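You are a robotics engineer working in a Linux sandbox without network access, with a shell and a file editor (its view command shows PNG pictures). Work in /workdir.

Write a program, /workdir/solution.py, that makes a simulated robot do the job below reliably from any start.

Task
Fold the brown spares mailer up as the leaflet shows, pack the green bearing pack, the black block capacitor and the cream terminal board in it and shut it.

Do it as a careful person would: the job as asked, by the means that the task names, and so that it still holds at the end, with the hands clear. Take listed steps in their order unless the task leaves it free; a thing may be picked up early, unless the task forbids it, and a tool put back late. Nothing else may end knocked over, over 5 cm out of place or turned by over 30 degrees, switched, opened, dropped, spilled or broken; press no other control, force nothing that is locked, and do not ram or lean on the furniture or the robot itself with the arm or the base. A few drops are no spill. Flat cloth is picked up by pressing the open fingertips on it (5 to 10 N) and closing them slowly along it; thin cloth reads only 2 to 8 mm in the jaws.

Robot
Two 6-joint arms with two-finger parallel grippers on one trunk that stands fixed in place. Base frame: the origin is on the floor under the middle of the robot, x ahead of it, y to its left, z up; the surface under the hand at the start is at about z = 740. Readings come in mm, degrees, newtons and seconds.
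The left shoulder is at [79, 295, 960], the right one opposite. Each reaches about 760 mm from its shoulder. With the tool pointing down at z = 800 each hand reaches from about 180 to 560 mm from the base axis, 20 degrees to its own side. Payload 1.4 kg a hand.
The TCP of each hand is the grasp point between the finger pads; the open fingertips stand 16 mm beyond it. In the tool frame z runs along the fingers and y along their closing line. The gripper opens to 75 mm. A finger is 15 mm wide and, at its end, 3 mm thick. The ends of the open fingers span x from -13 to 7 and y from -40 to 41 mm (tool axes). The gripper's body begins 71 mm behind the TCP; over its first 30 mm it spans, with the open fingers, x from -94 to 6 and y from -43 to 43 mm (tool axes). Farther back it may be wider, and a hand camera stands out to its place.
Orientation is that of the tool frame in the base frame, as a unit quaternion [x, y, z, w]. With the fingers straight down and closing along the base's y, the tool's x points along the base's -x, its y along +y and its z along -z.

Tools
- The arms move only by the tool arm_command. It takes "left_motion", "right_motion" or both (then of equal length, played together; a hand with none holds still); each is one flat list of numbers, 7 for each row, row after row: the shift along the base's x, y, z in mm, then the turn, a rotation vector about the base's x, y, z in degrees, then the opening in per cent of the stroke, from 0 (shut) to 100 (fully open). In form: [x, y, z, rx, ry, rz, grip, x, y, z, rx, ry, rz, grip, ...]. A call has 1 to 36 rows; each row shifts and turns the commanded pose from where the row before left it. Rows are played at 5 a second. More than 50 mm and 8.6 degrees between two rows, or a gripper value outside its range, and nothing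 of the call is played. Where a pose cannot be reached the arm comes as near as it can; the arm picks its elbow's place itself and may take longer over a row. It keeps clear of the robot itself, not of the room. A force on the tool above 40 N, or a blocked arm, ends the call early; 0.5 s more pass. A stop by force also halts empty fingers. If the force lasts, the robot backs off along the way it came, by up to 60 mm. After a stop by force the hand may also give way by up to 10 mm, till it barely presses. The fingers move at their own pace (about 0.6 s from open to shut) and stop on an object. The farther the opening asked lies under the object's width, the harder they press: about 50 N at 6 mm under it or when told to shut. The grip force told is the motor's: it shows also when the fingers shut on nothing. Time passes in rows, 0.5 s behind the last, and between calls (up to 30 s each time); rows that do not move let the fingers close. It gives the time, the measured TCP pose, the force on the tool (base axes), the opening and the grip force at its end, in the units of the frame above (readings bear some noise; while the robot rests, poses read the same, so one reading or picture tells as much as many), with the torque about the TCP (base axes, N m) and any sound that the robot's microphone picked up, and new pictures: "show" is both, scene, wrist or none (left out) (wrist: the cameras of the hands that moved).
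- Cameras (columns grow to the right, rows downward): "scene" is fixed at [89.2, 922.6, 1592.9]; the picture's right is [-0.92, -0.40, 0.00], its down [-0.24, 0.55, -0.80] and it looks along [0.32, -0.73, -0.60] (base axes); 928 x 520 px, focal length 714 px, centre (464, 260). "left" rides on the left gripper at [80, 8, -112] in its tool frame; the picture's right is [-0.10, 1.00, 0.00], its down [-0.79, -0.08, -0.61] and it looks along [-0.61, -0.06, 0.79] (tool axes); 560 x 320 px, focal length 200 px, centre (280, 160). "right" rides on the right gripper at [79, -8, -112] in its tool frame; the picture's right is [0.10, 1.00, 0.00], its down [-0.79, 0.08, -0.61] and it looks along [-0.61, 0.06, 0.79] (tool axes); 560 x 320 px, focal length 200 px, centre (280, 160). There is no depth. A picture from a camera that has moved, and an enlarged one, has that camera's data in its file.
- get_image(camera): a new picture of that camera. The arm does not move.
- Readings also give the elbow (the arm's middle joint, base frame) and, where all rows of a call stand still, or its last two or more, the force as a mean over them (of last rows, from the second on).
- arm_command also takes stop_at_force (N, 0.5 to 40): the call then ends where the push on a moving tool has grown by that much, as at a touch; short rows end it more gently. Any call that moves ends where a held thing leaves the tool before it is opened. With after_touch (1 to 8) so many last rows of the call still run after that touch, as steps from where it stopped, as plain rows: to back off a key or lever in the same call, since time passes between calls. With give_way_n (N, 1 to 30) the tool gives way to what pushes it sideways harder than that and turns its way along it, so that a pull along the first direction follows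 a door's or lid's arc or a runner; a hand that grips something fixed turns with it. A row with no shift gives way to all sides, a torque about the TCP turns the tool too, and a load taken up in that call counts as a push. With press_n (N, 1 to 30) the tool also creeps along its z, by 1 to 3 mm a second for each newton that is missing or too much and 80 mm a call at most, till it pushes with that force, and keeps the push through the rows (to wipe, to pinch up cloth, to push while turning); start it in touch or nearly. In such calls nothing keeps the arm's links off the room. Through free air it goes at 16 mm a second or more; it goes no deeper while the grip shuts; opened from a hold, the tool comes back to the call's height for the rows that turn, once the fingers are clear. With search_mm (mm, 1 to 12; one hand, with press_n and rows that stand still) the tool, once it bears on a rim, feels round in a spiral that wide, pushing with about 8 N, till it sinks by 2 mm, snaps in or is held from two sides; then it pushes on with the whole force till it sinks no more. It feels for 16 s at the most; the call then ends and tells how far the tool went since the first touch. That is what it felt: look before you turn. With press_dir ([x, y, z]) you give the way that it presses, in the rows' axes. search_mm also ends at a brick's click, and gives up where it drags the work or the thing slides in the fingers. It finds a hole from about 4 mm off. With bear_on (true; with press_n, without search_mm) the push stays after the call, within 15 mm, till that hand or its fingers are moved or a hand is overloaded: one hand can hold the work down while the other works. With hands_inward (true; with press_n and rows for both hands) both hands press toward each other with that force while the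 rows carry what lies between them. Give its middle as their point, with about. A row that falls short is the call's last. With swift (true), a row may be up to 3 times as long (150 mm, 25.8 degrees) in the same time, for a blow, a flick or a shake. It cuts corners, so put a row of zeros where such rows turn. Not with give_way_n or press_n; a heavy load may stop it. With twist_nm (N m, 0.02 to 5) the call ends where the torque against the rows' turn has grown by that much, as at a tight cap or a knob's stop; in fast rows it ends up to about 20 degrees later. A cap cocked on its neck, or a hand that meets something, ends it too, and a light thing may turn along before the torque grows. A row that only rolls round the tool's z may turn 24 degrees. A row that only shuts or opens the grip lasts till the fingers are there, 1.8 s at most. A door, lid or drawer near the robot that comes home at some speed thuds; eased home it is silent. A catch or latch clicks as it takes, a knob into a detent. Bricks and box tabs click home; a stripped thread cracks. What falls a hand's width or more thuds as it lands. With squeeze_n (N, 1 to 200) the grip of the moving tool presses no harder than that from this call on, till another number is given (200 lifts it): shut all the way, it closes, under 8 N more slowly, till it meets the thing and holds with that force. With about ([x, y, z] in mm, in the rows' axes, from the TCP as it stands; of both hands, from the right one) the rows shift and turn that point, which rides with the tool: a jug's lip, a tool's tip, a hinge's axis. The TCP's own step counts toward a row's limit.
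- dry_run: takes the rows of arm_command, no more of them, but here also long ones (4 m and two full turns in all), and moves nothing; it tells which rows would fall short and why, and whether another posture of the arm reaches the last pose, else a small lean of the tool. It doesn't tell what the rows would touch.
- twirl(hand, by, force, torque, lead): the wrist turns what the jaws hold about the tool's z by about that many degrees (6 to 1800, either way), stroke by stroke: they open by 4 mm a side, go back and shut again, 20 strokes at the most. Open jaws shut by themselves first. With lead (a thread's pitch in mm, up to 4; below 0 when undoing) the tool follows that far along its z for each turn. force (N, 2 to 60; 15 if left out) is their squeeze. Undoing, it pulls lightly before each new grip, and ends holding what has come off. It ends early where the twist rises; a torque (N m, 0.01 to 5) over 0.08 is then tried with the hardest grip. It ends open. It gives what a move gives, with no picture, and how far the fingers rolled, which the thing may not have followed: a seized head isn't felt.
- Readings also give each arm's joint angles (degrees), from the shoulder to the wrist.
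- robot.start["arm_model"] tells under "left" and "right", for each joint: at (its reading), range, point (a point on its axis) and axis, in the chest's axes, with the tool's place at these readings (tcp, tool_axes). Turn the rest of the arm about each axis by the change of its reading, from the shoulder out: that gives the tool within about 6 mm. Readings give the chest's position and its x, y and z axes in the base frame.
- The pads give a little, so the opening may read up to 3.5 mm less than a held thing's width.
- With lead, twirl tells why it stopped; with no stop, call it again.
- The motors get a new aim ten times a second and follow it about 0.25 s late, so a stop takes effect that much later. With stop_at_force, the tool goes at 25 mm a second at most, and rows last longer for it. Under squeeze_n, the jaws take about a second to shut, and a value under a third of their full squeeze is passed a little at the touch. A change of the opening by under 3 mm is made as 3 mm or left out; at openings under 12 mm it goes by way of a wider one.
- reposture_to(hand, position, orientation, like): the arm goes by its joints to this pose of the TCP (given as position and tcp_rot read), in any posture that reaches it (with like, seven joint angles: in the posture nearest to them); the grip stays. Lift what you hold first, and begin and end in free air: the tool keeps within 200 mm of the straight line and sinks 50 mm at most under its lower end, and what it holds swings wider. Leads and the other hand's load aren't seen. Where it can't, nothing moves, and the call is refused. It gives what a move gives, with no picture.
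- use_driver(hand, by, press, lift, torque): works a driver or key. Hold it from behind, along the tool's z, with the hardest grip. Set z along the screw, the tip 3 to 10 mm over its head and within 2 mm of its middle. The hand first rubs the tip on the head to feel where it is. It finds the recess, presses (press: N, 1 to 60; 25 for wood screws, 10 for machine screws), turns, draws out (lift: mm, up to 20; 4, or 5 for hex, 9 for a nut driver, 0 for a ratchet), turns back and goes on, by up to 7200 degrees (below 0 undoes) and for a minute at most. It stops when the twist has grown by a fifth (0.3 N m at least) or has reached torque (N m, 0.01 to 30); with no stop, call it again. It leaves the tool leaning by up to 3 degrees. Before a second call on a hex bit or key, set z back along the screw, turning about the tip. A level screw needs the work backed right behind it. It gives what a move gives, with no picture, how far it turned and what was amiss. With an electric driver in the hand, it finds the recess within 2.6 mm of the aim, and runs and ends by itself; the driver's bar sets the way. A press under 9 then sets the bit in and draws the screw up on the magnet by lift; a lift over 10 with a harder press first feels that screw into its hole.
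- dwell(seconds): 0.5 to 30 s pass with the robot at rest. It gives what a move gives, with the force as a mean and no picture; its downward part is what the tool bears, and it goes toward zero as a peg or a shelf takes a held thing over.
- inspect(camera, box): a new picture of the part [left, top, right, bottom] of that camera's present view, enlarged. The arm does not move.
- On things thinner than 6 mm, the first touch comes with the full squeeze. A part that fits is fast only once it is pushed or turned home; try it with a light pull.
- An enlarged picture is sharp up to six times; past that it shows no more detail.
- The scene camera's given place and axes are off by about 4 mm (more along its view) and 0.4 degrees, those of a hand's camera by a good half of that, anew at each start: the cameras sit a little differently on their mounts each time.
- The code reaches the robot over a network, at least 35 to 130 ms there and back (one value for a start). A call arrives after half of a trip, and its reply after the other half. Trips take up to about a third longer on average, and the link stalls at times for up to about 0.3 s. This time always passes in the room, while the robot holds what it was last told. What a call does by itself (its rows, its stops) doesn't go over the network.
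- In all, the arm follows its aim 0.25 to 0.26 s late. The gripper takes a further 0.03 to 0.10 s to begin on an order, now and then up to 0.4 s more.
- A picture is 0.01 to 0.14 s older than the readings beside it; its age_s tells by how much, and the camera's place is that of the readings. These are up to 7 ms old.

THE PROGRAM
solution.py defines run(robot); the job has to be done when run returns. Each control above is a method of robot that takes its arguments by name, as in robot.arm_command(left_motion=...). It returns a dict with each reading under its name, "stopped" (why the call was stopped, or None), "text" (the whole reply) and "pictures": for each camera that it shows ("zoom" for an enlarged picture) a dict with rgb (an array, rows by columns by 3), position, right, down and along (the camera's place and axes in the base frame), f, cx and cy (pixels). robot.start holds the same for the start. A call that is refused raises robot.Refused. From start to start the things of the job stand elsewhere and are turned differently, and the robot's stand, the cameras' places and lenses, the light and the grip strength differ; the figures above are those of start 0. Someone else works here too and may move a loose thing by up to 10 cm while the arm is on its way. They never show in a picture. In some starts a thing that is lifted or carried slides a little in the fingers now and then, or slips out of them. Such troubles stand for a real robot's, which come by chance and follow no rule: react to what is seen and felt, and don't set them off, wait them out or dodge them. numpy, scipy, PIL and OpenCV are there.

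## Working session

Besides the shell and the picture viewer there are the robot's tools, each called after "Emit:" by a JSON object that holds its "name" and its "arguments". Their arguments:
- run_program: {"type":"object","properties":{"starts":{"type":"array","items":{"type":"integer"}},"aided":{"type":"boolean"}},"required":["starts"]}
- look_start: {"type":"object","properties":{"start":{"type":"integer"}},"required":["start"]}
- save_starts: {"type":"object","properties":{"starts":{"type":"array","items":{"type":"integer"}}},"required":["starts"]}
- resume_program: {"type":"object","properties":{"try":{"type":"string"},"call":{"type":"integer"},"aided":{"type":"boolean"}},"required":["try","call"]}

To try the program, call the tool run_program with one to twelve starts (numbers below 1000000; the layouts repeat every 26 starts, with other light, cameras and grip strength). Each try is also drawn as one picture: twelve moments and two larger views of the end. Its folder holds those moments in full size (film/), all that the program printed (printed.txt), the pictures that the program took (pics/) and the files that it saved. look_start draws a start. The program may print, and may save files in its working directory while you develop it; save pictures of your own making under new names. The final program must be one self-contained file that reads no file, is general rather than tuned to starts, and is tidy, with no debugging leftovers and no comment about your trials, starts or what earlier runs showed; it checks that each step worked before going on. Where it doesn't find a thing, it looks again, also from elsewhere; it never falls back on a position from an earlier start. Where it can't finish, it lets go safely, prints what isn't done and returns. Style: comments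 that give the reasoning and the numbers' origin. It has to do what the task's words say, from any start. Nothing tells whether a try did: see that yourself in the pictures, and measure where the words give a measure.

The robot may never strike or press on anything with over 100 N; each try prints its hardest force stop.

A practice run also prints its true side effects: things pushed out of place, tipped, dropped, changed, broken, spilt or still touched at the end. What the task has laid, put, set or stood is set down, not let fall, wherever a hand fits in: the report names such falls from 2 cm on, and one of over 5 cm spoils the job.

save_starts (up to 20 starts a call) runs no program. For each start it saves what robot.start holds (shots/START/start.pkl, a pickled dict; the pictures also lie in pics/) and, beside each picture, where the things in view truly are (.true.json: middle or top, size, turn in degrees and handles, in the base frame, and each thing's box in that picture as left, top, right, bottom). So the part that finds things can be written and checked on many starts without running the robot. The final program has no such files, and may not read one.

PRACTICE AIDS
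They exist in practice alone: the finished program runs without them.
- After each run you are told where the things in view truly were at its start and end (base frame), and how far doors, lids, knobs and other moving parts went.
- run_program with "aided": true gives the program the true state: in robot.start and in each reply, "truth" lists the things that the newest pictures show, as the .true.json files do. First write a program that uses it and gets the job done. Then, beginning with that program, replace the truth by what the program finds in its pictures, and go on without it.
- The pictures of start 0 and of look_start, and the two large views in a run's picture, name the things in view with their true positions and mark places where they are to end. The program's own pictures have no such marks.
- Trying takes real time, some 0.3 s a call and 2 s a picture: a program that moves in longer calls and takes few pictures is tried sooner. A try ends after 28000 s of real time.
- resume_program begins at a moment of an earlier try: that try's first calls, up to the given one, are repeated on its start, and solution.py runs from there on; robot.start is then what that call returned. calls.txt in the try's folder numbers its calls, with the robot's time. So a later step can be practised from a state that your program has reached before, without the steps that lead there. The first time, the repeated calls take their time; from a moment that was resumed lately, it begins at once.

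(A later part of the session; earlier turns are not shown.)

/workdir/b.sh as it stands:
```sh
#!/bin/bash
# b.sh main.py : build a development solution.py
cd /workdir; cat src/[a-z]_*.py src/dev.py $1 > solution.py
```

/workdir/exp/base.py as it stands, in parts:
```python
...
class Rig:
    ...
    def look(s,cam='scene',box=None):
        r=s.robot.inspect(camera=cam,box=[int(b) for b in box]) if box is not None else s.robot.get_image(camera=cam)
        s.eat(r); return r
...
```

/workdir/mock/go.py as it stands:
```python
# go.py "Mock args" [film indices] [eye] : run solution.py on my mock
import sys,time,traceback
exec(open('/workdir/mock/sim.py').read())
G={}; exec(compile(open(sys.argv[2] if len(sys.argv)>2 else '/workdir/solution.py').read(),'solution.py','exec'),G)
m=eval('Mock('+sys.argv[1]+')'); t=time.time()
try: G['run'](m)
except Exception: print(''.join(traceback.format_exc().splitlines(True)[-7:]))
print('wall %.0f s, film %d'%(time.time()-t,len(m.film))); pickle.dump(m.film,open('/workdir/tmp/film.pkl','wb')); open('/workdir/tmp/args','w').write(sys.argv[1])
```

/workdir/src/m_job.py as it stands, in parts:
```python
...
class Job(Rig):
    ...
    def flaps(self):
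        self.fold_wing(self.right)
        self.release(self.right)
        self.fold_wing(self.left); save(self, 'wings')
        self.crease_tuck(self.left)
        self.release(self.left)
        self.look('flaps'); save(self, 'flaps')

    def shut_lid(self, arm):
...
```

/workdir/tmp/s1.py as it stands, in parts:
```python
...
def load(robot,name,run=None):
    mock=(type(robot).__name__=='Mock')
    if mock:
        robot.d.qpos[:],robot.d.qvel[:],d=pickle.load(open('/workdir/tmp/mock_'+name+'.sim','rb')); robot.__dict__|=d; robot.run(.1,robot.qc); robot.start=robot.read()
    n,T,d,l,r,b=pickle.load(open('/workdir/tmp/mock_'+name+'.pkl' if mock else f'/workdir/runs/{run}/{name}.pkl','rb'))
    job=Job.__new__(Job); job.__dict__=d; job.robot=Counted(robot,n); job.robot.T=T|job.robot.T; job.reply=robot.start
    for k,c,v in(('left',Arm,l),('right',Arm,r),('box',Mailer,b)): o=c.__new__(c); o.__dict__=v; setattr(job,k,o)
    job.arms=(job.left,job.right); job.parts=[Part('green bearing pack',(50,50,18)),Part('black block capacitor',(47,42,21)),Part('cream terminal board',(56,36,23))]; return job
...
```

```bash
cd /workdir && cat src/c_mailer.py src/dev.py t/a.py
```

```text
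# ----------------------------------------------------------------------------------- the mailer

# The die-cut, measured on pictures of the flat blank. Creases, from the middle of the base:
WALL, EAR, OUTER, TOP, INNER, LID, WING, TUCK = 56.5, 85.0, 88.4, 146.3, 153.1, 114.5, 77.0, 224.0
EAR_END, INNER_END = 137.3, 209.0
SIDES = {1: "right ", -1: "left "}


def die_cut():
    """Each panel, parents first: its parent, a point and the direction of its crease (folding up
    is positive) and its outline, anticlockwise on the flat blank."""
    def both(half):
        return half + [(-x, y) for x, y in reversed(half)]

    panels = {
        "base": (None, (0, 0), (1, 0), both([(OUTER, -WALL), (OUTER, WALL)])),
        "front wall": ("base", (0, -WALL), (-1, 0), both([(EAR, -114.3), (EAR, -WALL)])),
        "back wall": ("base", (0, WALL), (1, 0), both([(EAR, WALL), (EAR, LID)])),
        "lid": ("back wall", (0, LID), (1, 0), both([(WING, LID), (WING, TUCK)])),
        "tuck": ("lid", (0, TUCK), (1, 0), both([(72.3, TUCK), (72.3, 254), (70.6, 262.4),
                                                 (65.9, 269.6), (58.7, 274.3), (50.3, 276)])),
    }
    ear = [(EAR, 60), (133.3, 60), (EAR_END, 64), (EAR_END, 96.4), (112.5, 110.4), (EAR, 112.4)]
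    right = {
        "front ear": ("front wall", EAR, [(x, -y) for x, y in reversed(ear)]),
        "back ear": ("back wall", EAR, ear),
        "outer wall": ("base", OUTER, [(OUTER, -57.9), (TOP, -57.9), (TOP, 57.9), (OUTER, 57.9)]),
        "wall top": ("outer wall", TOP, [(TOP, -54), (INNER, -54), (INNER, 54), (TOP, 54)]),
        "inner wall": ("wall top", INNER,
                       [(INNER, -54), (INNER_END, -50.8), (INNER_END, 50.8), (INNER, 54)]),
        "lid wing": ("lid", WING, [(WING, 117.3), (85, 118.8), (93, 122.5), (101, 128.5), (109, 138),
                                   (125.8, 163.5), (125.8, 200.5), (WING, 217.5)]),
    }
    for side, prefix in SIDES.items():
        for name, (parent, crease, outline) in right.items():
            panels[prefix + name] = (prefix + parent if parent in right else parent,
                                     (side * crease, 0), (0, -side),
                                     [(side * x, y) for x, y in outline[::side]])
    return {name: (parent, np.array([*point, 0.0]), np.array([*axis, 0.0]),
                   np.array([(x, y, 0.0) for x, y in outline]))
            for name, (parent, point, axis, outline) in panels.items()}


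PANELS = die_cut()


class Frame:
    """The mailer's frame as one hand sees it: x runs out to that hand's side, so one description
    of a move serves both hands."""

    def __init__(self, centre, yaw, side=1):
        self.origin = np.array([*centre, TABLE])
        self.axes = turn(Z, yaw) * [side, 1, 1]

    def at(self, x, y, z):
        return self.origin + self.axes @ [x, y, z]

    def way(self, x, y, z):
        return self.axes @ [x, y, z]

    def aim(self, along, camera):
        return attitude(self.way(*along), self.way(*camera))


class Mailer:
    """Where the mailer lies and how far each crease is folded."""

    def __init__(self, centre, yaw):
        self.centre, self.yaw = np.array(centre, float), yaw
        self.angles = {name: 0.0 for name in PANELS if name != "base"}

    def frame(self, arm):
        return Frame(self.centre, self.yaw, arm.side)



class Part:
    """A thing to pack: its length, width and height, and where it lies."""

    def __init__(self, name, size):
        self.name, self.size = name, np.array(size, float)
        self.centre, self.yaw, self.floor = None, 0.0, TABLE

# ======== development only
import pickle, sys
np.set_printoptions(precision=1, suppress=True, linewidth=200)
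CAL18={'left':([0.15,1.34,-0.84,-4.78,1.45,-2.22],[-22.5,-1.44,5.5]),'right':([-0.84,-0.01,0.63,1.57,0.31,0.26],[5.5,4.16,0.71])}
class Counted:
    def __init__(s,robot,n=0): s.robot=robot; s.n=n; s.start=robot.start; s.Refused=robot.Refused; s.mock=(type(robot).__name__=='Mock'); s.T={}; s.eat(robot.start)
    def eat(s,r):
        s.seen=set()
        for t in r.get('truth') or []: n=t['name'].replace('brown spares mailer ',''); s.T[n]=t; s.seen.add(n)
    def __getattr__(s,k):
        f=getattr(s.robot,k)
        def call(**kw):
            s.n+=1; r=f(**kw); s.eat(r)
            for l in r['text'].split('\n'):
                if l=='taken' or 'cx and cy' in l or 'stops so far' in l: continue
                if ':' not in l or 'reach' in l or 'stop' in l or 'sound' in l or 'heard' in l: print('  !!',s.n,l[:200])
            return r
        return call
def short(n): return ''.join(w[0] for w in n.split()).upper() if ' ' in n else n
def tell(job,tag=''):
    rb=job.robot; T=rb.T; m=T['brown spares mailer']
    print(f"[{tag}] c{rb.n} t{job.reply['t']:.0f} box({m['centre'][0]:.0f},{m['centre'][1]:.0f},{m['yaw']:.0f},tilt{m['tilt']:.0f})",' '.join(f"{short(n)}{t['now']:.0f}" for n,t in sorted(T.items()) if 'now' in t and n in rb.seen and abs(t['now']-rb.__dict__.setdefault('told',{}).get(n,0))>1.4))
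    rb.told|={n:t['now'] for n,t in T.items() if 'now' in t and n in rb.seen and abs(t['now']-rb.told.get(n,0))>1.4}
    if rb.mock:
        h=rb.robot.report()
        if h: print(f'      f{len(rb.robot.film)-1} hits:',h)
def truth_look(job,tag='',cam='scene'):
    job.play()
    if not job.robot.mock:
        c=job.robot.__dict__.setdefault('cam',pickle.load(open('/workdir/shots/18/start.pkl','rb'))['pictures']['scene'])
        v=np.r_[job.box.centre+[30,0],790]-c['position']; u=[c['cx']+c['f']*(v@c['right'])/(v@c['along']),c['cy']+c['f']*(v@c['down'])/(v@c['along'])]
        r=job.robot.inspect(camera='scene',box=[int(u[0]-150),int(u[1]-120),int(u[0]+150),int(u[1]+105)])
        if not r.get('truth'): print('no truth in zoom'); job.robot.get_image(camera='scene')
        im=cv2.putText(r['pictures']['zoom']['rgb'][...,::-1].copy(),f'{job.robot.n} {tag}',(5,40),0,1.4,(0,255,255),2); cv2.imwrite(f'z{job.robot.n:03d}.png',im)
    T=job.robot.T; m=T['brown spares mailer']; job.box.centre=np.array(m['centre'][:2],float); job.box.yaw=m['yaw']
    for n in job.box.angles:
        if n in T: job.box.angles[n]=T[n]['now']
    if not hasattr(job,'parts'): job.parts=[Part('green bearing pack',(50,50,18)),Part('black block capacitor',(47,42,21)),Part('cream terminal board',(56,36,23))]
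    for p in job.parts:
        if p.name in T:
            t=T[p.name]; moved=p.centre is None or np.linalg.norm(p.centre-t['centre'][:2])>1.5
            p.centre,p.yaw,p.floor=np.array(t['centre'][:2],float),t['yaw'],t['centre'][2]-p.size[2]/2
            f=job.box.frame(job.right)
            if moved: print('     ',p.name,f.axes.T@(t['centre']-f.origin),'yaw %.0f tilt %.0f'%(wrap(t['yaw']-job.box.yaw),t['tilt']))
    tell(job,tag)
def save(job,name):
    job.play(); rb=job.robot
    if rb.mock:
        m=rb.robot; pickle.dump((m.d.qpos.copy(),m.d.qvel.copy(),{k:getattr(m,k) for k in('rest','hi','lo','crept','qc','cmd','g','gs','sq','n')}),open('/workdir/tmp/mock_'+name+'.sim','wb'))
    d={k:v for k,v in job.__dict__.items() if k not in('robot','left','right','arms','box','reply','parts')}
    pickle.dump((rb.n,rb.T,d,job.left.__dict__,job.right.__dict__,job.box.__dict__),open(('/workdir/tmp/mock_' if rb.mock else '')+name+'.pkl','wb')); print('CHECKPOINT',name,'call',rb.n)
def load(robot,name,run=None):
    mock=(type(robot).__name__=='Mock')
    if mock:
        robot.d.qpos[:],robot.d.qvel[:],d=pickle.load(open('/workdir/tmp/mock_'+name+'.sim','rb')); robot.__dict__|=d; robot.run(.1,robot.qc); robot.start=robot.read()
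    n,T,d,l,r,b=pickle.load(open('/workdir/tmp/mock_'+name+'.pkl' if mock else f'/workdir/runs/{run}/{name}.pkl','rb'))
    job=Job.__new__(Job); job.__dict__=d; job.robot=Counted(robot,n); job.robot.T=T|job.robot.T; job.reply=robot.start
    for k,c,v in(('left',Arm,l),('right',Arm,r),('box',Mailer,b)): o=c.__new__(c); o.__dict__=v; setattr(job,k,o)
    job.arms=(job.left,job.right); job.parts=[Part('green bearing pack',(50,50,18)),Part('black block capacitor',(47,42,21)),Part('cream terminal board',(56,36,23))]; return job
def begin(robot):
    job=Job(Counted(robot)); m=job.robot.T['brown spares mailer']; job.box=Mailer(m['centre'][:2],m['yaw']); job.edge=(robot.edge if job.robot.mock else 330)
    for a in job.arms: a.offset,a.shift=map(np.array,CAL18[a.name])
    return job
Job.look=truth_look
Job.tell=lambda job,tag='': (job.play(),tell(job,tag))

def probe(job,arm,tag='',pic=False):
    job.play(); c=job.box.centre.copy(),job.box.yaw
    if not job.robot.mock:
        I=[]; seen=set()
        for cam in ((arm.name,job.other(arm).name) if pic is True else pic or ()):
            I.append(job.robot.get_image(camera=cam)['pictures'][cam]['rgb'][...,::-1]); seen|=job.robot.seen
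        I=[cv2.resize(i,(560,320)) for i in I]
        job.robot.seen=seen; cv2.imwrite(f'z{job.robot.n:03d}.png',np.vstack(I))
    tell(job,tag)
    m=job.robot.T['brown spares mailer']; f=Frame(m['centre'][:2],m['yaw'],arm.side); job.box.centre,job.box.yaw=c
    for a in (arm,):
        J=a.chain(a.q+a.offset,TIP)[2]; lag=np.where(a.heading>0,a.friction[1],a.friction[0])*(a.heading!=0)
        tau=np.radians(a.aim-a.q-lag)*STIFFNESS; w=1/(STIFFNESS*np.abs(FRICTION).mean(0)); F=np.linalg.lstsq(J[:3].T/1000*w[:,None],tau*w,rcond=None)[0]
        print('     ',a.name[0],'tip',f.axes.T@(a.pose()[0]-f.origin),'miss',f.axes.T@a.miss(),'F',f.axes.T@F,'read',-f.axes.T@np.array(job.reply[a.name+'_wrist_force']),*(('dq',a.wanted-a.q) if a is arm else ()))
Job.probe=probe
def run(robot):
    job=load(robot,'s1','045_start18')
    job.lean_lid_back(job.left)
    job.side(job.right,False); save(job,'s2')
    job.pack(); save(job,'packed')
```

```bash
cd /workdir && sed -n 1,330p src/m_job.py
```

```text
# -------------------------------------------------------------------------------------- the job

# Places on the right half of the flat blank's rim that a fingertip can push, with the bearing of
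# the inward normal there.
RIM = [(40, -114.3, 90), (75, -114.3, 90), (137.3, -80, 180), (165, -53.3, 90), (190, -52, 90),
       (209, 0, 180), (212, 30, 180), (212, -30, 180), (165, 53.3, 270), (190, 52, 270),
       (137.3, 80, 180), (125.8, 182, 180), (105, 207.7, 251), (72.3, 245, 180), (30, 276, 270)]
CENTROID = 47j      # of the die-cut's area; points in the plane are complex numbers here
GYRATION = 135.0    # the mean lever of the table's friction about it


def heading(angle):
    return np.exp(1j * np.radians(angle))


def pushes():
    """Contact, inward normal, pole and turn of each push tried. While the fingertip sticks to the
    rim, friction's ellipsoidal limit surface makes the blank turn about a pole fixed in it."""
    found = []
    for x, y, bearing in RIM + [(-x, y, 180 - bearing) for x, y, bearing in RIM]:
        for slant in (-20, 0, 20):
            contact, force = complex(x, y), heading(bearing + slant)
            rate = (np.conj(contact - CENTROID) * force).imag / GYRATION ** 2
            pole = CENTROID + 1j * force / rate
            found += [(contact, heading(bearing), pole, np.sign(rate) * length / abs(contact - pole))
                      for length in (8, 16, 30, 50, 80, 120, 170)]
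    contact, normal, pole, angle = np.array(found).T
    return contact, normal, pole, angle.real


class Job(Rig):
    def rest(self, arm, gap=None):
        """Queue the way to where this hand waits, high beside the mailer, its camera on it."""
        arm.swing(np.array([250, -arm.side * 215, TABLE + 200]),
                  attitude([0.1, arm.side * 0.1, -1], [-1, -arm.side * 0.9, 0]), gap)

    def lift(self, arm, height=90):
        """Queue the way straight up to this height over the table."""
        arm.to(by=Z * max(0, TABLE + height - arm.pose(arm.wanted)[0][2]), speed=200)

    # ---- bringing the blank in front of the robot

    def ranked_pushes(self, goal):
        """The pushes in the order of their worth, looking three pushes ahead."""
        contact, _, pole, angle = pushes()
        feet = np.array([complex(*arm.points[0][:2]) for arm in self.arms])
        centre, yaw = np.array([complex(*self.box.centre)]), np.array([heading(self.box.yaw)])
        start = centre + yaw * CENTROID
        first, total = np.arange(len(pole))[None], 0
        for weight in (1, 1.5, 2):
            centre, yaw = centre[:, None], yaw[:, None]
            path = [centre + yaw * (pole + (contact - pole) * np.exp(1j * angle * part))
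                    for part in (0, 0.5, 1)]
            centre, yaw = centre + yaw * pole * (1 - np.exp(1j * angle)), yaw * np.exp(1j * angle)
            middle = centre + yaw * CENTROID
            span = np.abs(np.array(path)[..., None] - feet)
            fine = ((np.real(path).min(0) > self.edge + 15)
                    & ((span.max(0) < 570) & (span.min(0) > 230)).any(-1)
                    & (middle.real > min(self.edge + 80, start.real))
                    & (middle.real < max(self.edge + 190, start.real))
                    & (np.abs(middle.imag) < max(70, np.abs(start.imag))))
            off = middle - goal - heading(-90) * CENTROID
            cost = np.sqrt(off.real ** 2 + 0.3 * off.imag ** 2 + (150 * np.angle(yaw * 1j)) ** 2)
            total = np.where(fine, total + weight * np.maximum(cost, 4), np.inf).ravel()
            best = np.argsort(total)[:3000 if weight == 2 else 250]
            first, total = np.broadcast_to(first, fine.shape).ravel()[best, None], total[best, None]
            centre, yaw = centre.ravel()[best], yaw.ravel()[best]
        return list(dict.fromkeys(first[np.isfinite(total)]))

    def push_blank(self, goal):
        """One push at the rim, with the shut fingertips sliding on the table."""
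        centre, yaw = complex(*self.box.centre), heading(self.box.yaw)
        for index in self.ranked_pushes(goal)[:40]:
            contact, normal, pole, angle = (column[index] for column in pushes())
            track = [contact - 18 * normal] + [pole + (contact - 4 * normal - pole) * np.exp(1j * a)
                                               for a in np.linspace(0, angle, 5)]
            track = [np.array([p.real, p.imag, TABLE]) for p in centre + yaw * np.array(track)]
            for lean in (5, 15, 25, 35):
                for arm in sorted(self.arms, key=lambda a: np.linalg.norm(a.points[0] - track[3])):
                    out = unit((track[3] - arm.points[0]) * [1, 1, 0])
                    axes = attitude(out * sin(lean) - Z * cos(lean), -out)
                    if all(arm.reaches(p, axes) for p in (track[0] + 60 * Z, track[0], track[3],
                                                         track[5], track[5] + 90 * Z)):
                        print('   push',arm.name,contact,lean,'-> %.0f %.0f %.0f'%((q:=centre+yaw*pole*(1-np.exp(1j*angle))).real,q.imag,self.box.yaw+np.degrees(angle)))
                        return self.slide_tip(arm, [p + lowest(axes) * Z for p in track], axes)
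        raise Stuck("no hand reaches a rim of the blank to push it into place")

    def slide_tip(self, arm, track, axes):
        self.rest(self.other(arm))
        if arm.pose(arm.wanted)[0][2] > TABLE + 150:
            self.meet()
        arm.swing(track[0] + 60 * Z, axes, gap=0).to(track[0] + 8 * Z)
        self.settle(arm, 3)
        arm.to(track[0], speed=40).to(push=-6 * Z)
        for a, b in zip(track, track[1:]):
            arm.to(b, push=-6 * Z + 5 * unit(b - a), speed=70)
        arm.wait(1).to(push=-4 * Z).to(by=3 * Z - 3 * unit(track[-1] - track[-2]))
        self.lift(arm)
        self.play()

    def place_blank(self):
        """Turn the front wall toward the robot, where both hands reach all of the mailer."""
        goal = complex(403, 0)
        for _ in range(25):
            off = complex(*self.box.centre) - goal
            if abs(off.real) < 8 and abs(off.imag) < 22 and abs(wrap(self.box.yaw + 90)) < 5:
                return
            self.push_blank(goal)
            self.look()
        raise Stuck("the blank could not be pushed into place")

    # ---- folding

    def prise(self, arm, crease, out, width, least=0, top=34, squeeze=13, force=20):
        """Start a flap that lies flat on the table, so that a fingertip fits under it.

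        The open jaws straddle it: one fingertip bears on the card behind the crease, the other
        stands on the table at the flap's rim. They close gently, and a quick roll about the first
        carries the rim up by friction. At 34 degrees the crease keeps some 15.
        """
        f = self.box.frame(arm)
        behind = OPEN - width - 7
        pivot = f.at(*crease, CARD) - behind * f.way(*out)
        out, ahead = f.way(*out), f.way(out[1], out[0], 0)

        def across(roll):
            return out * cos(roll) + Z * sin(roll)

        def pose(roll, gap, lean):
            axes = attitude(across(roll - 90) * cos(lean) + ahead * sin(lean), -ahead)
            return pivot + 5 * sin(lean) * Z + across(roll) * gap / 2, axes

        def bearing(roll, gap):
            """20 N down, borne by the inner fingertip."""
            return np.r_[-force * Z, np.cross(across(roll) * gap / 2, force * Z)]

        lean = next((lean for lean in range(least, 41, 5)
                     if arm.reaches(*pose(top, 65, lean)) and arm.reaches(*pose(-3, OPEN, lean))), 40)
        print('lean', lean)
        p, axes = pose(-3, OPEN, lean)
        arm.swing(p + 50 * Z - 20 * ahead, axes, OPEN).to(p + 8 * Z, speed=80)
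        self.settle(arm)
        arm.to(p, speed=30).to(push=-4 * Z).to(push=bearing(-3, 0.4 * OPEN))
        self.play()
        arm.to(gap=61, push=bearing(-3, 0.7 * OPEN)).wait(3)
        self.play(squeeze_n=squeeze)
        print('gap', arm.opening, 'miss', arm.miss())
        for roll in np.linspace(0, top, 7)[1:]:
            gap = np.sqrt(width ** 2 - (behind * sin(roll)) ** 2) + behind * cos(roll)
            arm.to(*pose(roll, gap, lean), gap=45, push=bearing(roll, gap))
        arm.wait(1)
        self.look('rolled')
        print('gap', arm.opening)
        arm.wait(2, OPEN).to().to(by=5 * out + 15 * Z).to(p + 60 * Z - 20 * ahead, axes)
        self.play(squeeze_n=200)

    def press(self, arm, p, axes, force=14):
        """Queue the shut fingertips down on the card at p, to hold it."""
        p = p + lowest(axes) * Z
        arm.swing(p + 75 * Z, axes, 0).to(p + 6 * Z).to(p, speed=30).to(push=-force * Z)

    def hold(self, holder, x, y, along, camera):
        f = self.box.frame(holder)
        self.press(holder, f.at(x, y, CARD), f.aim(along, camera))

    def release(self, arm):
        """Queue both hands away from the mailer, the holding one last."""
        holder = self.other(arm)
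        self.lift(arm, 130)
        self.meet()
        self.rest(arm)
        holder.to().to(by=90 * unit(Z - holder.pose(holder.wanted)[1][:, 2]))
        self.rest(holder)

    def slip_under(self, arm, entry, inside, axes, hover=3, drag=1.5):
        """Slide the shut fingertips under a prised flap, from `entry` on the table to `inside`.

        A tilted finger that is pushed along the table digs in, so it feels the table first and
        then keeps 3 to 5 mm above it.
        """
        level = lowest(axes) * Z
        arm.swing(entry + level + 55 * Z, axes, 0).to(entry + level + 7 * Z)
        self.settle(arm, 2.5)
        arm.to(entry + level - Z, speed=40).to(push=-4 * Z)
        self.play()
        felt = arm.pose()[0][2] + 0.7 - TABLE      # 4 N bend the arm by 0.7 mm unseen
        print('felt', felt - level[2])
        if felt > level[2] - 5:                    # else the entry lies beyond the table's edge
            level = felt * Z
        arm.to(entry + level + hover * Z)
        self.settle(arm, 1.2)
        print('hover miss', arm.miss())
        arm.to(inside + level + (hover + np.linalg.norm(inside - entry) / 20) * Z, speed=50, push=drag * unit(inside - entry))
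        self.look('under')
        print('under miss', arm.miss())

    def crease_back(self, arm, top=140, hold=8):
        f = self.box.frame(arm)

        def pose(angle, radius, x, rise, bearing, off=6):
            p = f.at(x, WALL + radius * cos(angle) + off * sin(angle),
                     CARD / 2 + radius * sin(angle) - off * cos(angle))
            return p, f.aim((-cos(rise) * cos(bearing), cos(rise) * sin(bearing), -sin(rise)), -Y)

        self.slip_under(arm, f.at(137, 160, 0), f.at(92, 156, 0), pose(0, 0, 0, 35, 26)[1])
        for stop in ((14, 99, 92, 31, 24), (28, 98, 92, 27, 18), (42, 97, 92, 24, 12), (56, 96, 92, 22, 6), (70, 95, 92, 22, 0)):
            arm.to(*pose(*stop), push=2 * f.way(0, -sin(stop[0]), cos(stop[0])))
        arm.to(*pose(45, 92, 96, 24, 5)).to(*pose(28, 86, 100, 25, 8)).to(*pose(14, 78, 100, 27, 10))
        arm.to(*pose(15, 76, 62, 27, 10))
        for stop in ((30, 74, 62, 25, 6), (48, 73, 64, 23, 0), (66, 72, 66, 22, -5), (84, 70, 66, 22, -8), (88, 42, 66, 22, -8)):
            arm.to(*pose(*stop), push=2 * f.way(0, -sin(stop[0]), cos(stop[0])))
        for angle in np.linspace(100, top, 6):
            arm.to(*pose(angle, 44, 66, 26, 0), push=angle / 30 * f.way(0, -sin(angle), cos(angle)))
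        self.insist(arm, hold)
        for angle in np.linspace(top, 68, 5)[1:]:
            arm.to(*pose(angle, 40, 66, 22, 0))
        arm.to(by=f.way(85, 0, 15))

    def crease_front(self, arm, top=148, hold=9, x=40):
        f = self.box.frame(arm)

        def axes(angle):
            return f.aim((-np.interp(angle, [30, 100], [0.2, 0.7]), np.interp(angle, [20, 75], [0.52, 0.85]), -1), X)

        def arc(angle, radius=44, off=5):
            return f.at(x, -WALL - radius * cos(angle) - off * sin(angle),
                        CARD / 2 + radius * sin(angle) - off * cos(angle))

        self.slip_under(arm, f.at(x, -121, 0), f.at(x, -112, 0), axes(0), 1.5, 0)
        for angle, y, z in ((20, -111.5, 9), (32, -107.5, 20), (45, -99, 31), (60, -86, 41), (75, -73, 47), (90, -61, 49)):
            push = (2.2 + angle / 35) * f.way(0, sin(angle), cos(angle)) + max(0, 1.5 - angle / 50) * f.way(0, cos(angle), -sin(angle))
            arm.to(f.at(x, y, z), axes(angle), push=push, speed=60)
        for angle in np.linspace(102, top, 5):
            arm.to(arc(angle, 46), axes(angle), push=5 * f.way(0, sin(angle), cos(angle)))
        self.insist(arm, hold)
        for angle in np.linspace(top, 70, 5)[1:]:
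            arm.to(arc(angle))

    def insist(self, arm, seconds):
        """Push harder till the fingertips are where they are wanted, and stay: a crease that is
        held takes more set."""
        self.play()
        for _ in range(3):
            way = unit(arm.push[:3])
            short = arm.miss() @ way
            print('short', short, 'push', arm.push[:3])
            if short < 2.5:
                break
            arm.to(push=arm.push[:3] + way * min(3, 0.3 * short))
            self.play()
        self.look('flat')
        self.take(self.robot.dwell(seconds=seconds))
        if seconds > 6: self.look('held')

    def walls(self):
        arm, holder = self.right, self.left
        self.prise(arm, (45, -WALL), -Y, 57.8, squeeze=13, force=18)
        self.look('prised')
        self.prise(arm, (WING, 174), X, 48.8, top=30, squeeze=12, force=15)
        self.look('prised'); save(self, 'prised')
        self.back_wall(); save(self, 'back')
        self.front_wall()

    def back_wall(self):
        self.hold(self.left, 10, -3, (-0.15, 0.85, -1), X)
        self.crease_back(self.right)
        self.release(self.right)
        self.look('back done')

    def front_wall(self):
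        self.hold(self.left, 25, 16, (-0.7, 0.16, -1), X)
        self.crease_front(self.right)
        self.release(self.right)
        self.look('front done')

    def hold_inside(self, holder):
        self.hold(holder, 28, -8, (-0.3, 0.55, -1), -Y)

    def lean_lid_back(self, arm):
        f = self.box.frame(arm)
        upright, leaning = f.aim((-0.2, 0.03, -1), -Y), f.aim((-0.3, 0.55, -1), -Y)
        self.hold(arm, 20, 0, (-0.3, 0.55, -1), -Y)
        arm.to(axes=upright, push=np.r_[f.way(0, 3, -14), np.cross(f.way(0, 82, 85), f.way(0, 3.3, -3.3))]).wait(8)
        self.probe(arm, 'leaned', ['scene'])
        arm.to(axes=leaning, push=-14 * Z)

    def fold_ear(self, arm, end, top=155, hold=5):
        f = self.box.frame(arm)
        bearing = 16 if end > 0 else 5
        axes = f.aim((-cos(20) * cos(bearing), cos(20) * sin(bearing), -sin(20)), -Y)

        def arc(angle, radius=38, off=8):
            return f.at(EAR + radius * cos(angle) + off * sin(angle),
                        end * (WALL - radius * sin(angle) + off * cos(angle)), 20)

        start = arc(-36, 44)
        arm.swing(start + f.way(45, 0, 35), axes, 0).to(start + f.way(35, 0, 0))
        self.settle(arm, 3)
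        arm.to(start)
        for angle in np.linspace(0, top, 9):
            arm.to(arc(angle), push=angle / 200 * f.way(-sin(angle), -end * cos(angle), 0))
        self.insist(arm, hold)
        for angle in (130, 105, 80):
            arm.to(arc(angle))
        arm.to(by=f.way(60, 0, 10))

    def ears(self, arm):
        self.fold_ear(arm, 1)
        self.fold_ear(arm, -1)
        self.lift(arm, 70)

    def prop(self, arm, end):
        f = self.box.frame(arm)
        axes = f.aim((-2.2, 0.1, -1), -Y) if end > 0 else f.aim((-1, 0.5, -1), X - Y)
        arm.swing(f.at(165, 0, 85), axes, 0).to(f.at(165, end * 95, 60)).to(f.at(62, end * 90, 42))
        self.settle(arm, 3)
        arm.to(f.at(62, end * 63 - 1, 42), push=f.way(0, -1.2 * end, 0), speed=60).wait(2)

    def unprop(self, arm, end):
        f = self.box.frame(arm)
        arm.to(f.at(66, end * 85, 42)).to(f.at(165, end * 95, 70))

    def side_tools(self, arm, y=-14, radius=38):
        f = self.box.frame(arm)

        def ray(angle):
            return f.way(cos(angle), 0, sin(angle))

        def tilted(tilt):
```

```bash
cd /workdir && sed -n 330,640p src/m_job.py; cat t/c.py; cat mk.sh
```

```text
        def tilted(tilt):
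            lean = np.interp(tilt, [35, 55], [32, 22])
            return f.aim((-sin(tilt) * cos(lean), sin(lean), -cos(tilt) * cos(lean)), -Y)

        def contact(outer, inner):
            """Where the fingertip's face bears on the inner wall. While the wall is flatter than the finger, its rim rides on the finger."""
            way = outer + inner
            steep, rest = max(way, 42), INNER_END - INNER - radius
            return (f.at(OUTER, y, CARD / 2) + (TOP - OUTER) * ray(outer) + (INNER - TOP) * ray(outer + np.interp(inner, [0, 50, 120, 150], [0, 16, 75, 92]))
                    + (radius + rest) * ray(way) - rest * ray(steep) + 3.5 * ray(steep - 90))

        def jaws(p, tilt, gap, force, couple=0, shut=None):
            axes = tilted(tilt)
            middle = p + gap / 2 * ray(-tilt)
            moment = np.cross(p - middle, force) + couple * np.cross(ray(0), ray(90))
            arm.to(middle, axes, gap if shut is None else shut, speed=70, push=np.r_[force, moment])

        def straddle(p, tilt, x, force, **more):
            """The outer finger touches the plane x: with its tip, or with its face on the wall's top corner."""
            span = f.axes.T @ (f.at(x, y, 60) - p)
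            jaws(p, tilt, span[0] / cos(tilt) if tilt > 0 else span[0] * cos(tilt) - span[2] * sin(tilt), force, **more)

        return f, y, ray, tilted, contact, jaws, straddle

    def raise_side(self, arm, first):
        f, y, ray, tilted, contact, jaws, straddle = self.side_tools(arm)
        self.slip_under(arm, f.at(220, y, 0), f.at(195, y, 0), tilted(55), 1.5)
        for outer, inner, gap in ((10, 20, 0), (20, 22, 0), (30, 24, 20), (40, 26, 45), (52, 28, 68), (66, 30, 70), (78, 34, 70)):
            jaws(contact(outer, inner), 56, gap, (1 + outer / 100) * ray(outer + inner / 2 + 90))
        for outer, inner, x, z, inward, down in ((90, 36, 108, 34, 2.4, 1.5), (91, 52, 102, 32, 2, 2.5), (91, 70, 97, 31, 1.1, 3.3), (90, 86, 94, 30, 0.5, 3.8)):
            p = contact(outer, inner)
            span = p - f.at(x, y, z)
            gap = np.linalg.norm(span)
            jaws(p, np.degrees(np.arcsin(span[2] / gap)), gap, inward * ray(180) - down * Z)
        self.meet()
        holder = self.other(arm)
        holder.to().back(95)
        if first:
            self.prop(holder, 1)
        else:
            self.rest(holder)
        self.look('propped'); save(self, 'prop' + arm.name)

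    def close_side(self, arm, first):
        f, y, ray, tilted, contact, jaws, straddle = self.side_tools(arm)
        for inner, tilt, x in ((102, 22, 93), (118, 10, 92), (132, 0, 91), (145, -7, 91), (157, -12, 90.5)):
            straddle(contact(89, inner), tilt, x, -4.5 * Z)
        self.probe(arm, 'rolled', [arm.name])
        for x, z, tilt in ((69, 24, -10), (74, 26, -6), (80, 28, 0)):
            straddle(f.at(x, y, z), tilt, 90, -4 * Z, shut=0)
        arm.wait(3)
        self.play(squeeze_n=22)
        print('opening', arm.opening)
        self.probe(arm, 'pinched', [arm.name])
        clicks = 0
        for z, tilt in ((26.5, -7), (25, -14), (23, -21)):
            straddle(f.at(80, y, z), tilt, 90, -9 * Z, shut=0, couple=400)
            self.play()
            clicks += self.reply['text'].count('click')
            print('opening', arm.opening, 'clicks', clicks)
            self.probe(arm, f'down {tilt}', [arm.name])
            if clicks >= 2:
                break
        here = arm.pose()[0]
        arm.to(here, tilted(0), push=-2 * Z)
        if first:
            self.unprop(self.other(arm), 1)
        self.probe(arm, 'unpropped', [arm.name])
        arm.wait(2, 50).to().back(70)
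        self.play(squeeze_n=200)

    def prise_side(self, arm, least=20, top=36):
        self.prise(arm, (INNER, -10), X, INNER_END - INNER, least, top, squeeze=14, force=16)
        self.look('prised')

    def sides(self):
        self.hold_inside(self.left)
        self.ears(self.right)
        self.prise_side(self.right)
        self.release(self.right)
        self.look('ears'); save(self, 'ears1')
        self.sides2()

    def sides2(self):
        self.hold_inside(self.right)
        self.ears(self.left)
        self.prise_side(self.left)
        self.prop(self.left, -1)
        self.unprop(self.left, -1)
        self.look('square'); save(self, 'square')
        self.side(self.left)

    def side(self, arm, first=True):
        self.raise_side(arm, first)
        self.side2(arm, first)

    def side2(self, arm, first):
        self.close_side(arm, first)
        self.lift(arm, 130)
        for hand in self.arms:
            self.rest(hand)
        self.look('side')

    # ---- packing

    def grip(self, centre, floor, bearing, lean):
        """The pose that has a part's middle between the pads and the fingertips 5 mm over what it
        lies on. The hand leans toward its camera's side, which has this bearing."""
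        camera = turn(Z, bearing) @ X
        axes = attitude(-camera * sin(lean) - Z * cos(lean), camera)
        pad = axes @ [-5, 0, -8]
        return np.array([*(centre - pad[:2]), floor + 5 + lowest(axes)]), axes

    def grips(self, arm, part, quarters, leans):
        """The reachable grips of a part as (bearing, lean), the least strained one first."""
        found = []
        for lean in leans:
            for quarter in quarters:
                bearing = part.yaw + 90 * quarter
                p, axes = self.grip(part.centre, part.floor, bearing, lean)
                if arm.reaches(p, axes) and arm.reaches(p + 45 * Z, axes):
                    found.append((lean + abs(arm.solve(p, axes)[5]) / 10, bearing, lean))
        return [grip[1:] for grip in sorted(found)]

    def pick(self, arm, part, bearing, lean):
        p, axes = self.grip(part.centre, part.floor, bearing, lean)
        width = part.size[int(abs(sin(bearing - part.yaw)) < 0.7)]
        arm.swing(p + 45 * Z, axes, OPEN).to(p + 25 * Z)
        self.settle(arm, 2)
        arm.to(p, speed=60)
        self.settle(arm, 2.5, 1)
        arm.wait(4, 0).to(by=32 * Z, speed=80)
        self.play()
        print('picked', part.name, arm.opening, width, 'lean', lean)
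        return width

    def set_down(self, arm, p, axes, width, slide=0):
        """Lower the held part till it bears on what is under it, slide it along and let go."""
        arm.to(p + 7 * Z, axes, speed=70)
        self.settle(arm, 2, 2)
        arm.to(p - Z, speed=30).to(push=-2 * Z)
        if np.any(slide):
            arm.to(by=slide, push=1.2 * unit(slide) - Z, speed=25)
        arm.wait(1).to().wait(2, width + 9)

    def shift_part(self, arm, part, centre, bearing):
        """Lay a part at another place, turned so that the hand's camera side has this bearing."""
        grips = self.grips(arm, part, range(4), range(10, 56, 5))
        if not grips:
            raise Stuck(f"the {part.name} is out of reach")
        width = self.pick(arm, part, *grips[0])
        p, axes = self.grip(centre, TABLE, bearing, grips[0][1])
        here = arm.pose(arm.wanted)[0]
        arm.to(np.array([here[0], p[1], here[2]]), axes).to(p + 32 * Z)
        self.set_down(arm, p, axes, width)
        arm.to(by=45 * Z)
        self.look('shifted')

    def pack_part(self, arm, part, x, slide):
        f = self.box.frame(arm)
        outward = self.box.yaw + (0 if arm.side > 0 else 180)
        quarters = range(4) if part.size[0] == part.size[1] else (1, 3)
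        if not self.grips(arm, part, quarters, [20]):
            self.shift_part(arm, part, f.at(200, 10, 0)[:2], outward + 45 * arm.side * -1)
        width = self.pick(arm, part, *self.grips(arm, part, quarters, [20])[0])
        p, axes = self.grip(f.at(x, -3, 0)[:2], TABLE + CARD, outward, 20)
        here = f.axes.T @ (arm.pose(arm.wanted)[0] - f.origin)
        arm.to(f.at(max(here[0], 200), here[1], here[2])).swing(f.at(190, -12, here[2]), axes)
        arm.to(f.at(150, -12, 82)).to(p + f.way(0, -5, 72))
        self.settle(arm, 3, 2)
        self.probe(arm, 'over', [arm.name, 'scene'])
        self.set_down(arm, p, axes, width, f.way(slide, 0, 0))
        self.probe(arm, 'down', [arm.name, 'scene'])
        arm.to(by=f.way(0, -3, 75), speed=80)
        self.rest(arm)
        self.look('packed')

    def pack(self):
        bearing, capacitor, board = self.parts
        self.pack_part(self.left, bearing, -3, 0)
        self.pack_part(self.left, capacitor, 50, -8)
        self.pack_part(self.right, board, 54, -8)

    # ---- the lid

    def lid_tools(self, arm):
        f = self.box.frame(arm)

        def ray(angle):
            """Along a panel of the lid that is turned so far from upright toward the front."""
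            return f.way(0, -sin(angle), cos(angle))

        def on_lid(x, height, lid):
            return f.at(x, WALL + 1, LID - WALL + CARD / 2) + height * ray(lid)

        return f, ray, on_lid

    def fold_wing(self, arm):
        f, ray, on_lid = self.lid_tools(arm)
        lid = self.box.angles['lid']
        up, front = ray(lid), ray(lid + 90)
        axes = attitude(f.way(-cos(15), 0, 0) - up * sin(15), -up)
        self.hold_part(self.other(arm))

        def jaws(x, ahead, gap, push=(0, 0, 0), speed=80):
            """`ahead` is how far the front finger's pad is in front of the lid."""
            arm.to(on_lid(x, 56, lid) + (ahead - gap / 2) * front, axes, gap, push, speed)

        arm.swing(on_lid(160, 70, lid) - 25 * front, axes, 30)
        jaws(113, -16, 30)
        self.settle(arm, 3)
        for angle in (0, 20, 40, 60, 80, 100, 120):
            ahead = 37 * sin(angle) - 3 * cos(angle) + np.interp(angle, [0, 20, 60, 100], [0, 10, 8, 0])
            jaws(WING + 37 * cos(angle) + 2 * sin(angle), ahead, max(30, ahead + np.interp(angle, [70, 120], [20, 3])),
                 min(2.8, angle / 10) * (f.way(-sin(angle), 0, 0) + max(0, cos(angle)) * front))
        self.probe(arm, 'wing 120', [arm.name, 'scene'])
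        jaws(42, 30, 32, f.way(-2, 0, 0))
        jaws(27, 28, 30, f.way(-2, 0, 0))
        jaws(27, 21.5, 23)
        self.probe(arm, 'wing pinched', [arm.name, 'scene'])
        print('opening', arm.opening)
        self.take(self.robot.dwell(seconds=6))
        jaws(27, 40, 48)
        jaws(30, 64, OPEN)
        jaws(130, 64, OPEN, speed=150)
        self.look('wing')

    def hold_part(self, holder):
        f = self.box.frame(holder)
        self.press(holder, f.at(6, 2, CARD + 18), f.aim((-0.45, 0.55, -1), X), 12)

    def crease_tuck(self, arm):
        f, ray, on_lid = self.lid_tools(arm)
        lid = self.box.angles['lid']

        def pose(lid, tuck, out=0):
            along = ray(lid + tuck)
            axes = attitude(f.way(-cos(30), 0, 0) - along * sin(30), along)
            return on_lid(50, TUCK - LID, lid) + 24 * along - out * axes[:, 2], axes

        arm.swing(*pose(lid, 0, 70), 40).to(*pose(lid, 0, 35))
        self.settle(arm, 3)
        arm.to(*pose(lid, 0)).wait(3, 0)
        self.probe(arm, 'tuck pinched', [arm.name, 'scene'])
        for tuck in np.linspace(0, 95, 9)[1:]:
            lean = np.interp(tuck, [0, 60], [lid, -13])
            arm.to(*pose(lean, tuck), push=np.r_[-1 * Z - 2 * ray(90), 170 * np.cross(ray(0), ray(90))])
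        self.probe(arm, 'tuck folded', [arm.name, 'scene'])
        self.take(self.robot.dwell(seconds=6))
        arm.to(*pose(-8, 75)).to(*pose(-5, 56)).wait(2, 30).back(50)
        self.look('tuck')

    def flaps(self):
        self.fold_wing(self.right)
        self.release(self.right)
        self.fold_wing(self.left); save(self, 'wings')
        self.crease_tuck(self.left)
        self.release(self.left)
        self.look('flaps'); save(self, 'flaps')

    def shut_lid(self, arm):
        helper = self.other(arm)
        f, ray, on_lid = self.lid_tools(arm)
        g, _, on_top = self.lid_tools(helper)
        lid0, tuck0 = self.box.angles['lid'], self.box.angles['tuck']

        def touch(p, normal, axes, clear):
            reach = max(-normal @ axes @ [x, y, 0] for x in (-8, 5) for y in (-2.5, 2.5))
            return p + (CARD / 2 + reach + clear) * normal, axes

        def on_tuck(lid, tuck, clear=0):
            axes = f.aim((-0.4, np.interp(lid + tuck, [70, 170], [0.4, 1.05]), -1), -Y)
            return touch(on_lid(15, TUCK - LID, lid) + 35 * ray(lid + tuck), ray(lid + tuck - 90), axes, clear)

        def on_back(lid, clear=0):
            return touch(on_top(38, 62, lid), ray(lid - 90), g.aim((-1, 0.25, -0.7), -Y), clear)

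        def drive(lid, tuck, share=1):
            """The push that gives both creases their moments."""
            normal = 4.2 * np.clip((tuck - tuck0) / 45, 0.15, 1)
            moment = share * np.clip(9 * (lid - lid0), 0, 177)
            along = (moment - normal * (35 + 110 * cos(tuck))) / (110 * sin(tuck))
            arm.to(*on_tuck(lid, tuck), push=normal * ray(lid + tuck + 90) + along * ray(lid + tuck), speed=50)

        arm.swing(*on_tuck(lid0, tuck0, 45), 0).to(*on_tuck(lid0, tuck0, 12))
        self.settle(arm, 2.5)
        for lid, tuck in ((lid0, tuck0), (lid0 + 5, tuck0 + 14), (8, 84), (20, 95), (32, 102), (44, 106)):
            drive(lid, tuck)
        self.probe(arm, 'half', [helper.name, 'scene'])
        p, axes = on_back(44, 25)
        helper.swing(p + g.way(90, 0, 50), axes, 0).to(p).to(*on_back(44), push=2.5 * ray(134), speed=50)
        self.probe(helper, 'helper on', [helper.name, 'scene'])
        for lid, tuck in ((48, 112), (54, 118), (62, 118), (69, 117)):
            drive(lid, tuck, 0.3)
            helper.to(*on_back(lid), push=2.8 * ray(lid + 90), speed=50)
            self.meet()
        self.probe(arm, 'entered', [arm.name, 'scene'])
        arm.to(*on_tuck(69, 100, 0)).back(60)
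        helper.to(*on_back(74), push=3.5 * ray(164), speed=30)
        self.probe(helper, 'left', [arm.name, 'scene'])
        for lid in (80, 86, 90):
            helper.to(*on_back(lid), push=-6 * Z, speed=30)
        helper.to(push=-10 * Z)
        self.probe(helper, 'shut', [arm.name, 'scene'])
        self.take(self.robot.dwell(seconds=8))
        helper.to().to(by=g.way(30, 0, 60))
        for hand in self.arms:
            self.rest(hand)
        self.look('released')
        self.take(self.robot.dwell(seconds=5))
        self.look('later')
def run(robot):
    job=begin(robot); job.rest(job.left); job.rest(job.right); job.look(); job.flaps(); job.shut_lid(job.right)
#!/bin/bash
# mk.sh main.py "mock args"
cd /workdir; cat src/[a-z]_*.py src/dev.py $1 > tmp/s1.py; OMP_NUM_THREADS=1 timeout 550 python3 mock/go.py "$2" tmp/s1.py
```

```bash
cd /workdir && cat > t/a.py <<'E'
def run(robot):
    job=load(robot,'packed','047_start18')
    job.look()
    job.flaps()
    job.shut_lid(job.right)
E
./b.sh t/a.py
```

```text
(no output)
```

Emit:
{"name": "resume_program", "arguments": {"try": "047_start18", "call": 230, "aided": true}}

```text
start 18: the program crashed; ended at 426 s after 1 calls; force stops 0; side effects: none; picture: runs/048_start18/film.png
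truly, at the start (base frame, mm): brown spares mailer middle [469.0, -72.0, 741.0], turned -87.0 degrees; green bearing pack middle [523.0, 262.0, 749.0], turned -70.0 degrees; brown spares mailer inside top [473.0, -72.0, 743.0], turned -87.0 degrees; black block capacitor middle [696.0, 104.0, 750.0], turned 13.0 degrees; cream terminal board middle [407.0, -386.0, 751.0], turned -152.0 degrees; brown spares mailer right front ear middle [391.0, -186.0, 741.0], turned to -0.0 degrees (shut 90.0, open 0.0); brown spares mailer front wall middle [384.0, -76.0, 741.0], turned to 0.0 degrees (shut 90.0, open 0.0); brown spares mailer right outer wall middle [475.0, -189.0, 741.0], turned to -0.0 degrees (shut 90.0, open 0.0); brown spares mailer left front ear middle [380.0, 33.0, 741.0], turned to -0.0 degrees (shut 90.0, open 0.0); brown spares mailer right wall top middle [477.0, -222.0, 741.0], turned to 0.0 degrees (shut 90.0, open 0.0); brown spares mailer right inner wall middle [478.0, -254.0, 741.0], turned to 0.0 degrees (shut 90.0, open 0.0); brown spares mailer left outer wall middle [463.0, 45.0, 741.0], turned to -0.0 degrees (shut 90.0, open 0.0); brown spares mailer right back ear middle [559.0, -178.0, 741.0], turned to 0.0 degrees (shut 90.0, open 0.0); brown spares mailer back wall middle [555.0, -68.0, 741.0], turned to -0.0 degrees (shut 90.0, open 0.0); brown spares mailer left wall top middle [462.0, 78.0, 741.0], turned to 0.0 degrees (shut 90.0, open 0.0); brown spares mailer left inner wall middle [460.0, 109.0, 741.0], turned to 0.0 degrees (shut 90.0, open 0.0)
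truly, at the end (base frame, mm): brown spares mailer middle [382.0, 6.0, 741.0], turned -85.0 degrees; green bearing pack middle [378.0, 54.0, 752.0], turned -175.0 degrees; brown spares mailer inside top [386.0, 7.0, 743.0], turned -85.0 degrees; black block capacitor middle [382.0, -2.0, 753.0], turned -174.0 degrees; cream terminal board middle [388.0, -43.0, 754.0], turned 5.0 degrees; brown spares mailer left wall top middle [374.0, 91.0, 800.0], turned to 82.0 degrees (shut 90.0, open 0.0); brown spares mailer left lid wing middle [440.0, 110.0, 855.0], turned to 0.1 degrees (shut 90.0, open 0.0); brown spares mailer left front ear middle [343.0, 89.0, 769.0], turned to 89.5 degrees (shut 90.0, open 0.0); brown spares mailer right wall top middle [389.0, -78.0, 800.0], turned to 82.2 degrees (shut 90.0, open 0.0); brown spares mailer left outer wall middle [374.0, 95.0, 771.0], turned to 89.6 degrees (shut 90.0, open 0.0); brown spares mailer left inner wall middle [375.0, 88.0, 772.0], turned to 97.2 degrees (shut 90.0, open 0.0); brown spares mailer right lid wing middle [450.0, -85.0, 856.0], turned to 16.6 degrees (shut 90.0, open 0.0); brown spares mailer right outer wall middle [389.0, -82.0, 771.0], turned to 89.6 degrees (shut 90.0, open 0.0); brown spares mailer left back ear middle [406.0, 94.0, 770.0], turned to 89.5 degrees (shut 90.0, open 0.0); brown spares mailer right back ear middle [421.0, -76.0, 770.0], turned to 89.5 degrees (shut 90.0, open 0.0); brown spares mailer front wall middle [325.0, 2.0, 770.0], turned to 89.3 degrees (shut 90.0, open 0.0)
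truly, parts that move: brown spares mailer right front ear turns from 90 (shut) to 0 (open) degrees: -0 at the start, -0 to 90 on the way, 89.5 at the end; brown spares mailer front wall turns from 90 (shut) to 0 (open) degrees: 0 at the start, 0 to 89.3 on the way, 89.3 at the end; brown spares mailer right outer wall turns from 90 (shut) to 0 (open) degrees: -0 at the start, -0 to 90.5 on the way, 89.6 at the end; brown spares mailer left front ear turns from 90 (shut) to 0 (open) degrees: -0 at the start, -0 to 89.5 on the way, 89.5 at the end; brown spares mailer right wall top turns from 90 (shut) to 0 (open) degrees: 0 at the start, -0.2 to 98.6 on the way, 82.2 at the end; brown spares mailer right inner wall turns from 90 (shut) to 0 (open) degrees: 0 at the start, 0 to 100.8 on the way, 97.1 at the end; brown spares mailer left outer wall turns from 90 (shut) to 0 (open) degrees: -0 at the start, -0 to 89.6 on the way, 89.6 at the end; brown spares mailer right back ear turns from 90 (shut) to 0 (open) degrees: 0 at the start, 0 to 90 on the way, 89.5 at the end
      green bearing pack [-48.2   0.2  12. ] yaw -90 tilt 0
      black block capacitor [ 8.  -0.7 13. ] yaw -89 tilt 0
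      cream terminal board [49.3  1.7 14. ] yaw 90 tilt 0
[] c231 t426 box(382,6,-85,tilt0) LBE90 LFE90 LIW97 LOW90 LWT82 RFE90 RIW97 RLW17 ROW90 RWT82
Traceback (most recent call last):
  File "solution.py", line 1137, in run
    job.flaps()
    ~~~~~~~~~^^
  File "solution.py", line 994, in flaps
    self.fold_wing(self.right)
    ~~~~~~~~~~~~~~^^^^^^^^^^^^
  File "solution.py", line 949, in fold_wing
    arm.swing(on_lid(160, 70, lid) - 25 * front, axes, 30)
    ~~~~~~~~~^^^^^^^^^^^^^^^^^^^^^^^^^^^^^^^^^^^^^^^^^^^^^
  File "solution.py", line 228, in swing
    raise OutOfReach(f"the {self.name} hand can't reach {np.round(p)}")
<run_path>.OutOfReach: the right hand can't reach [ 494. -145.  862.]
```

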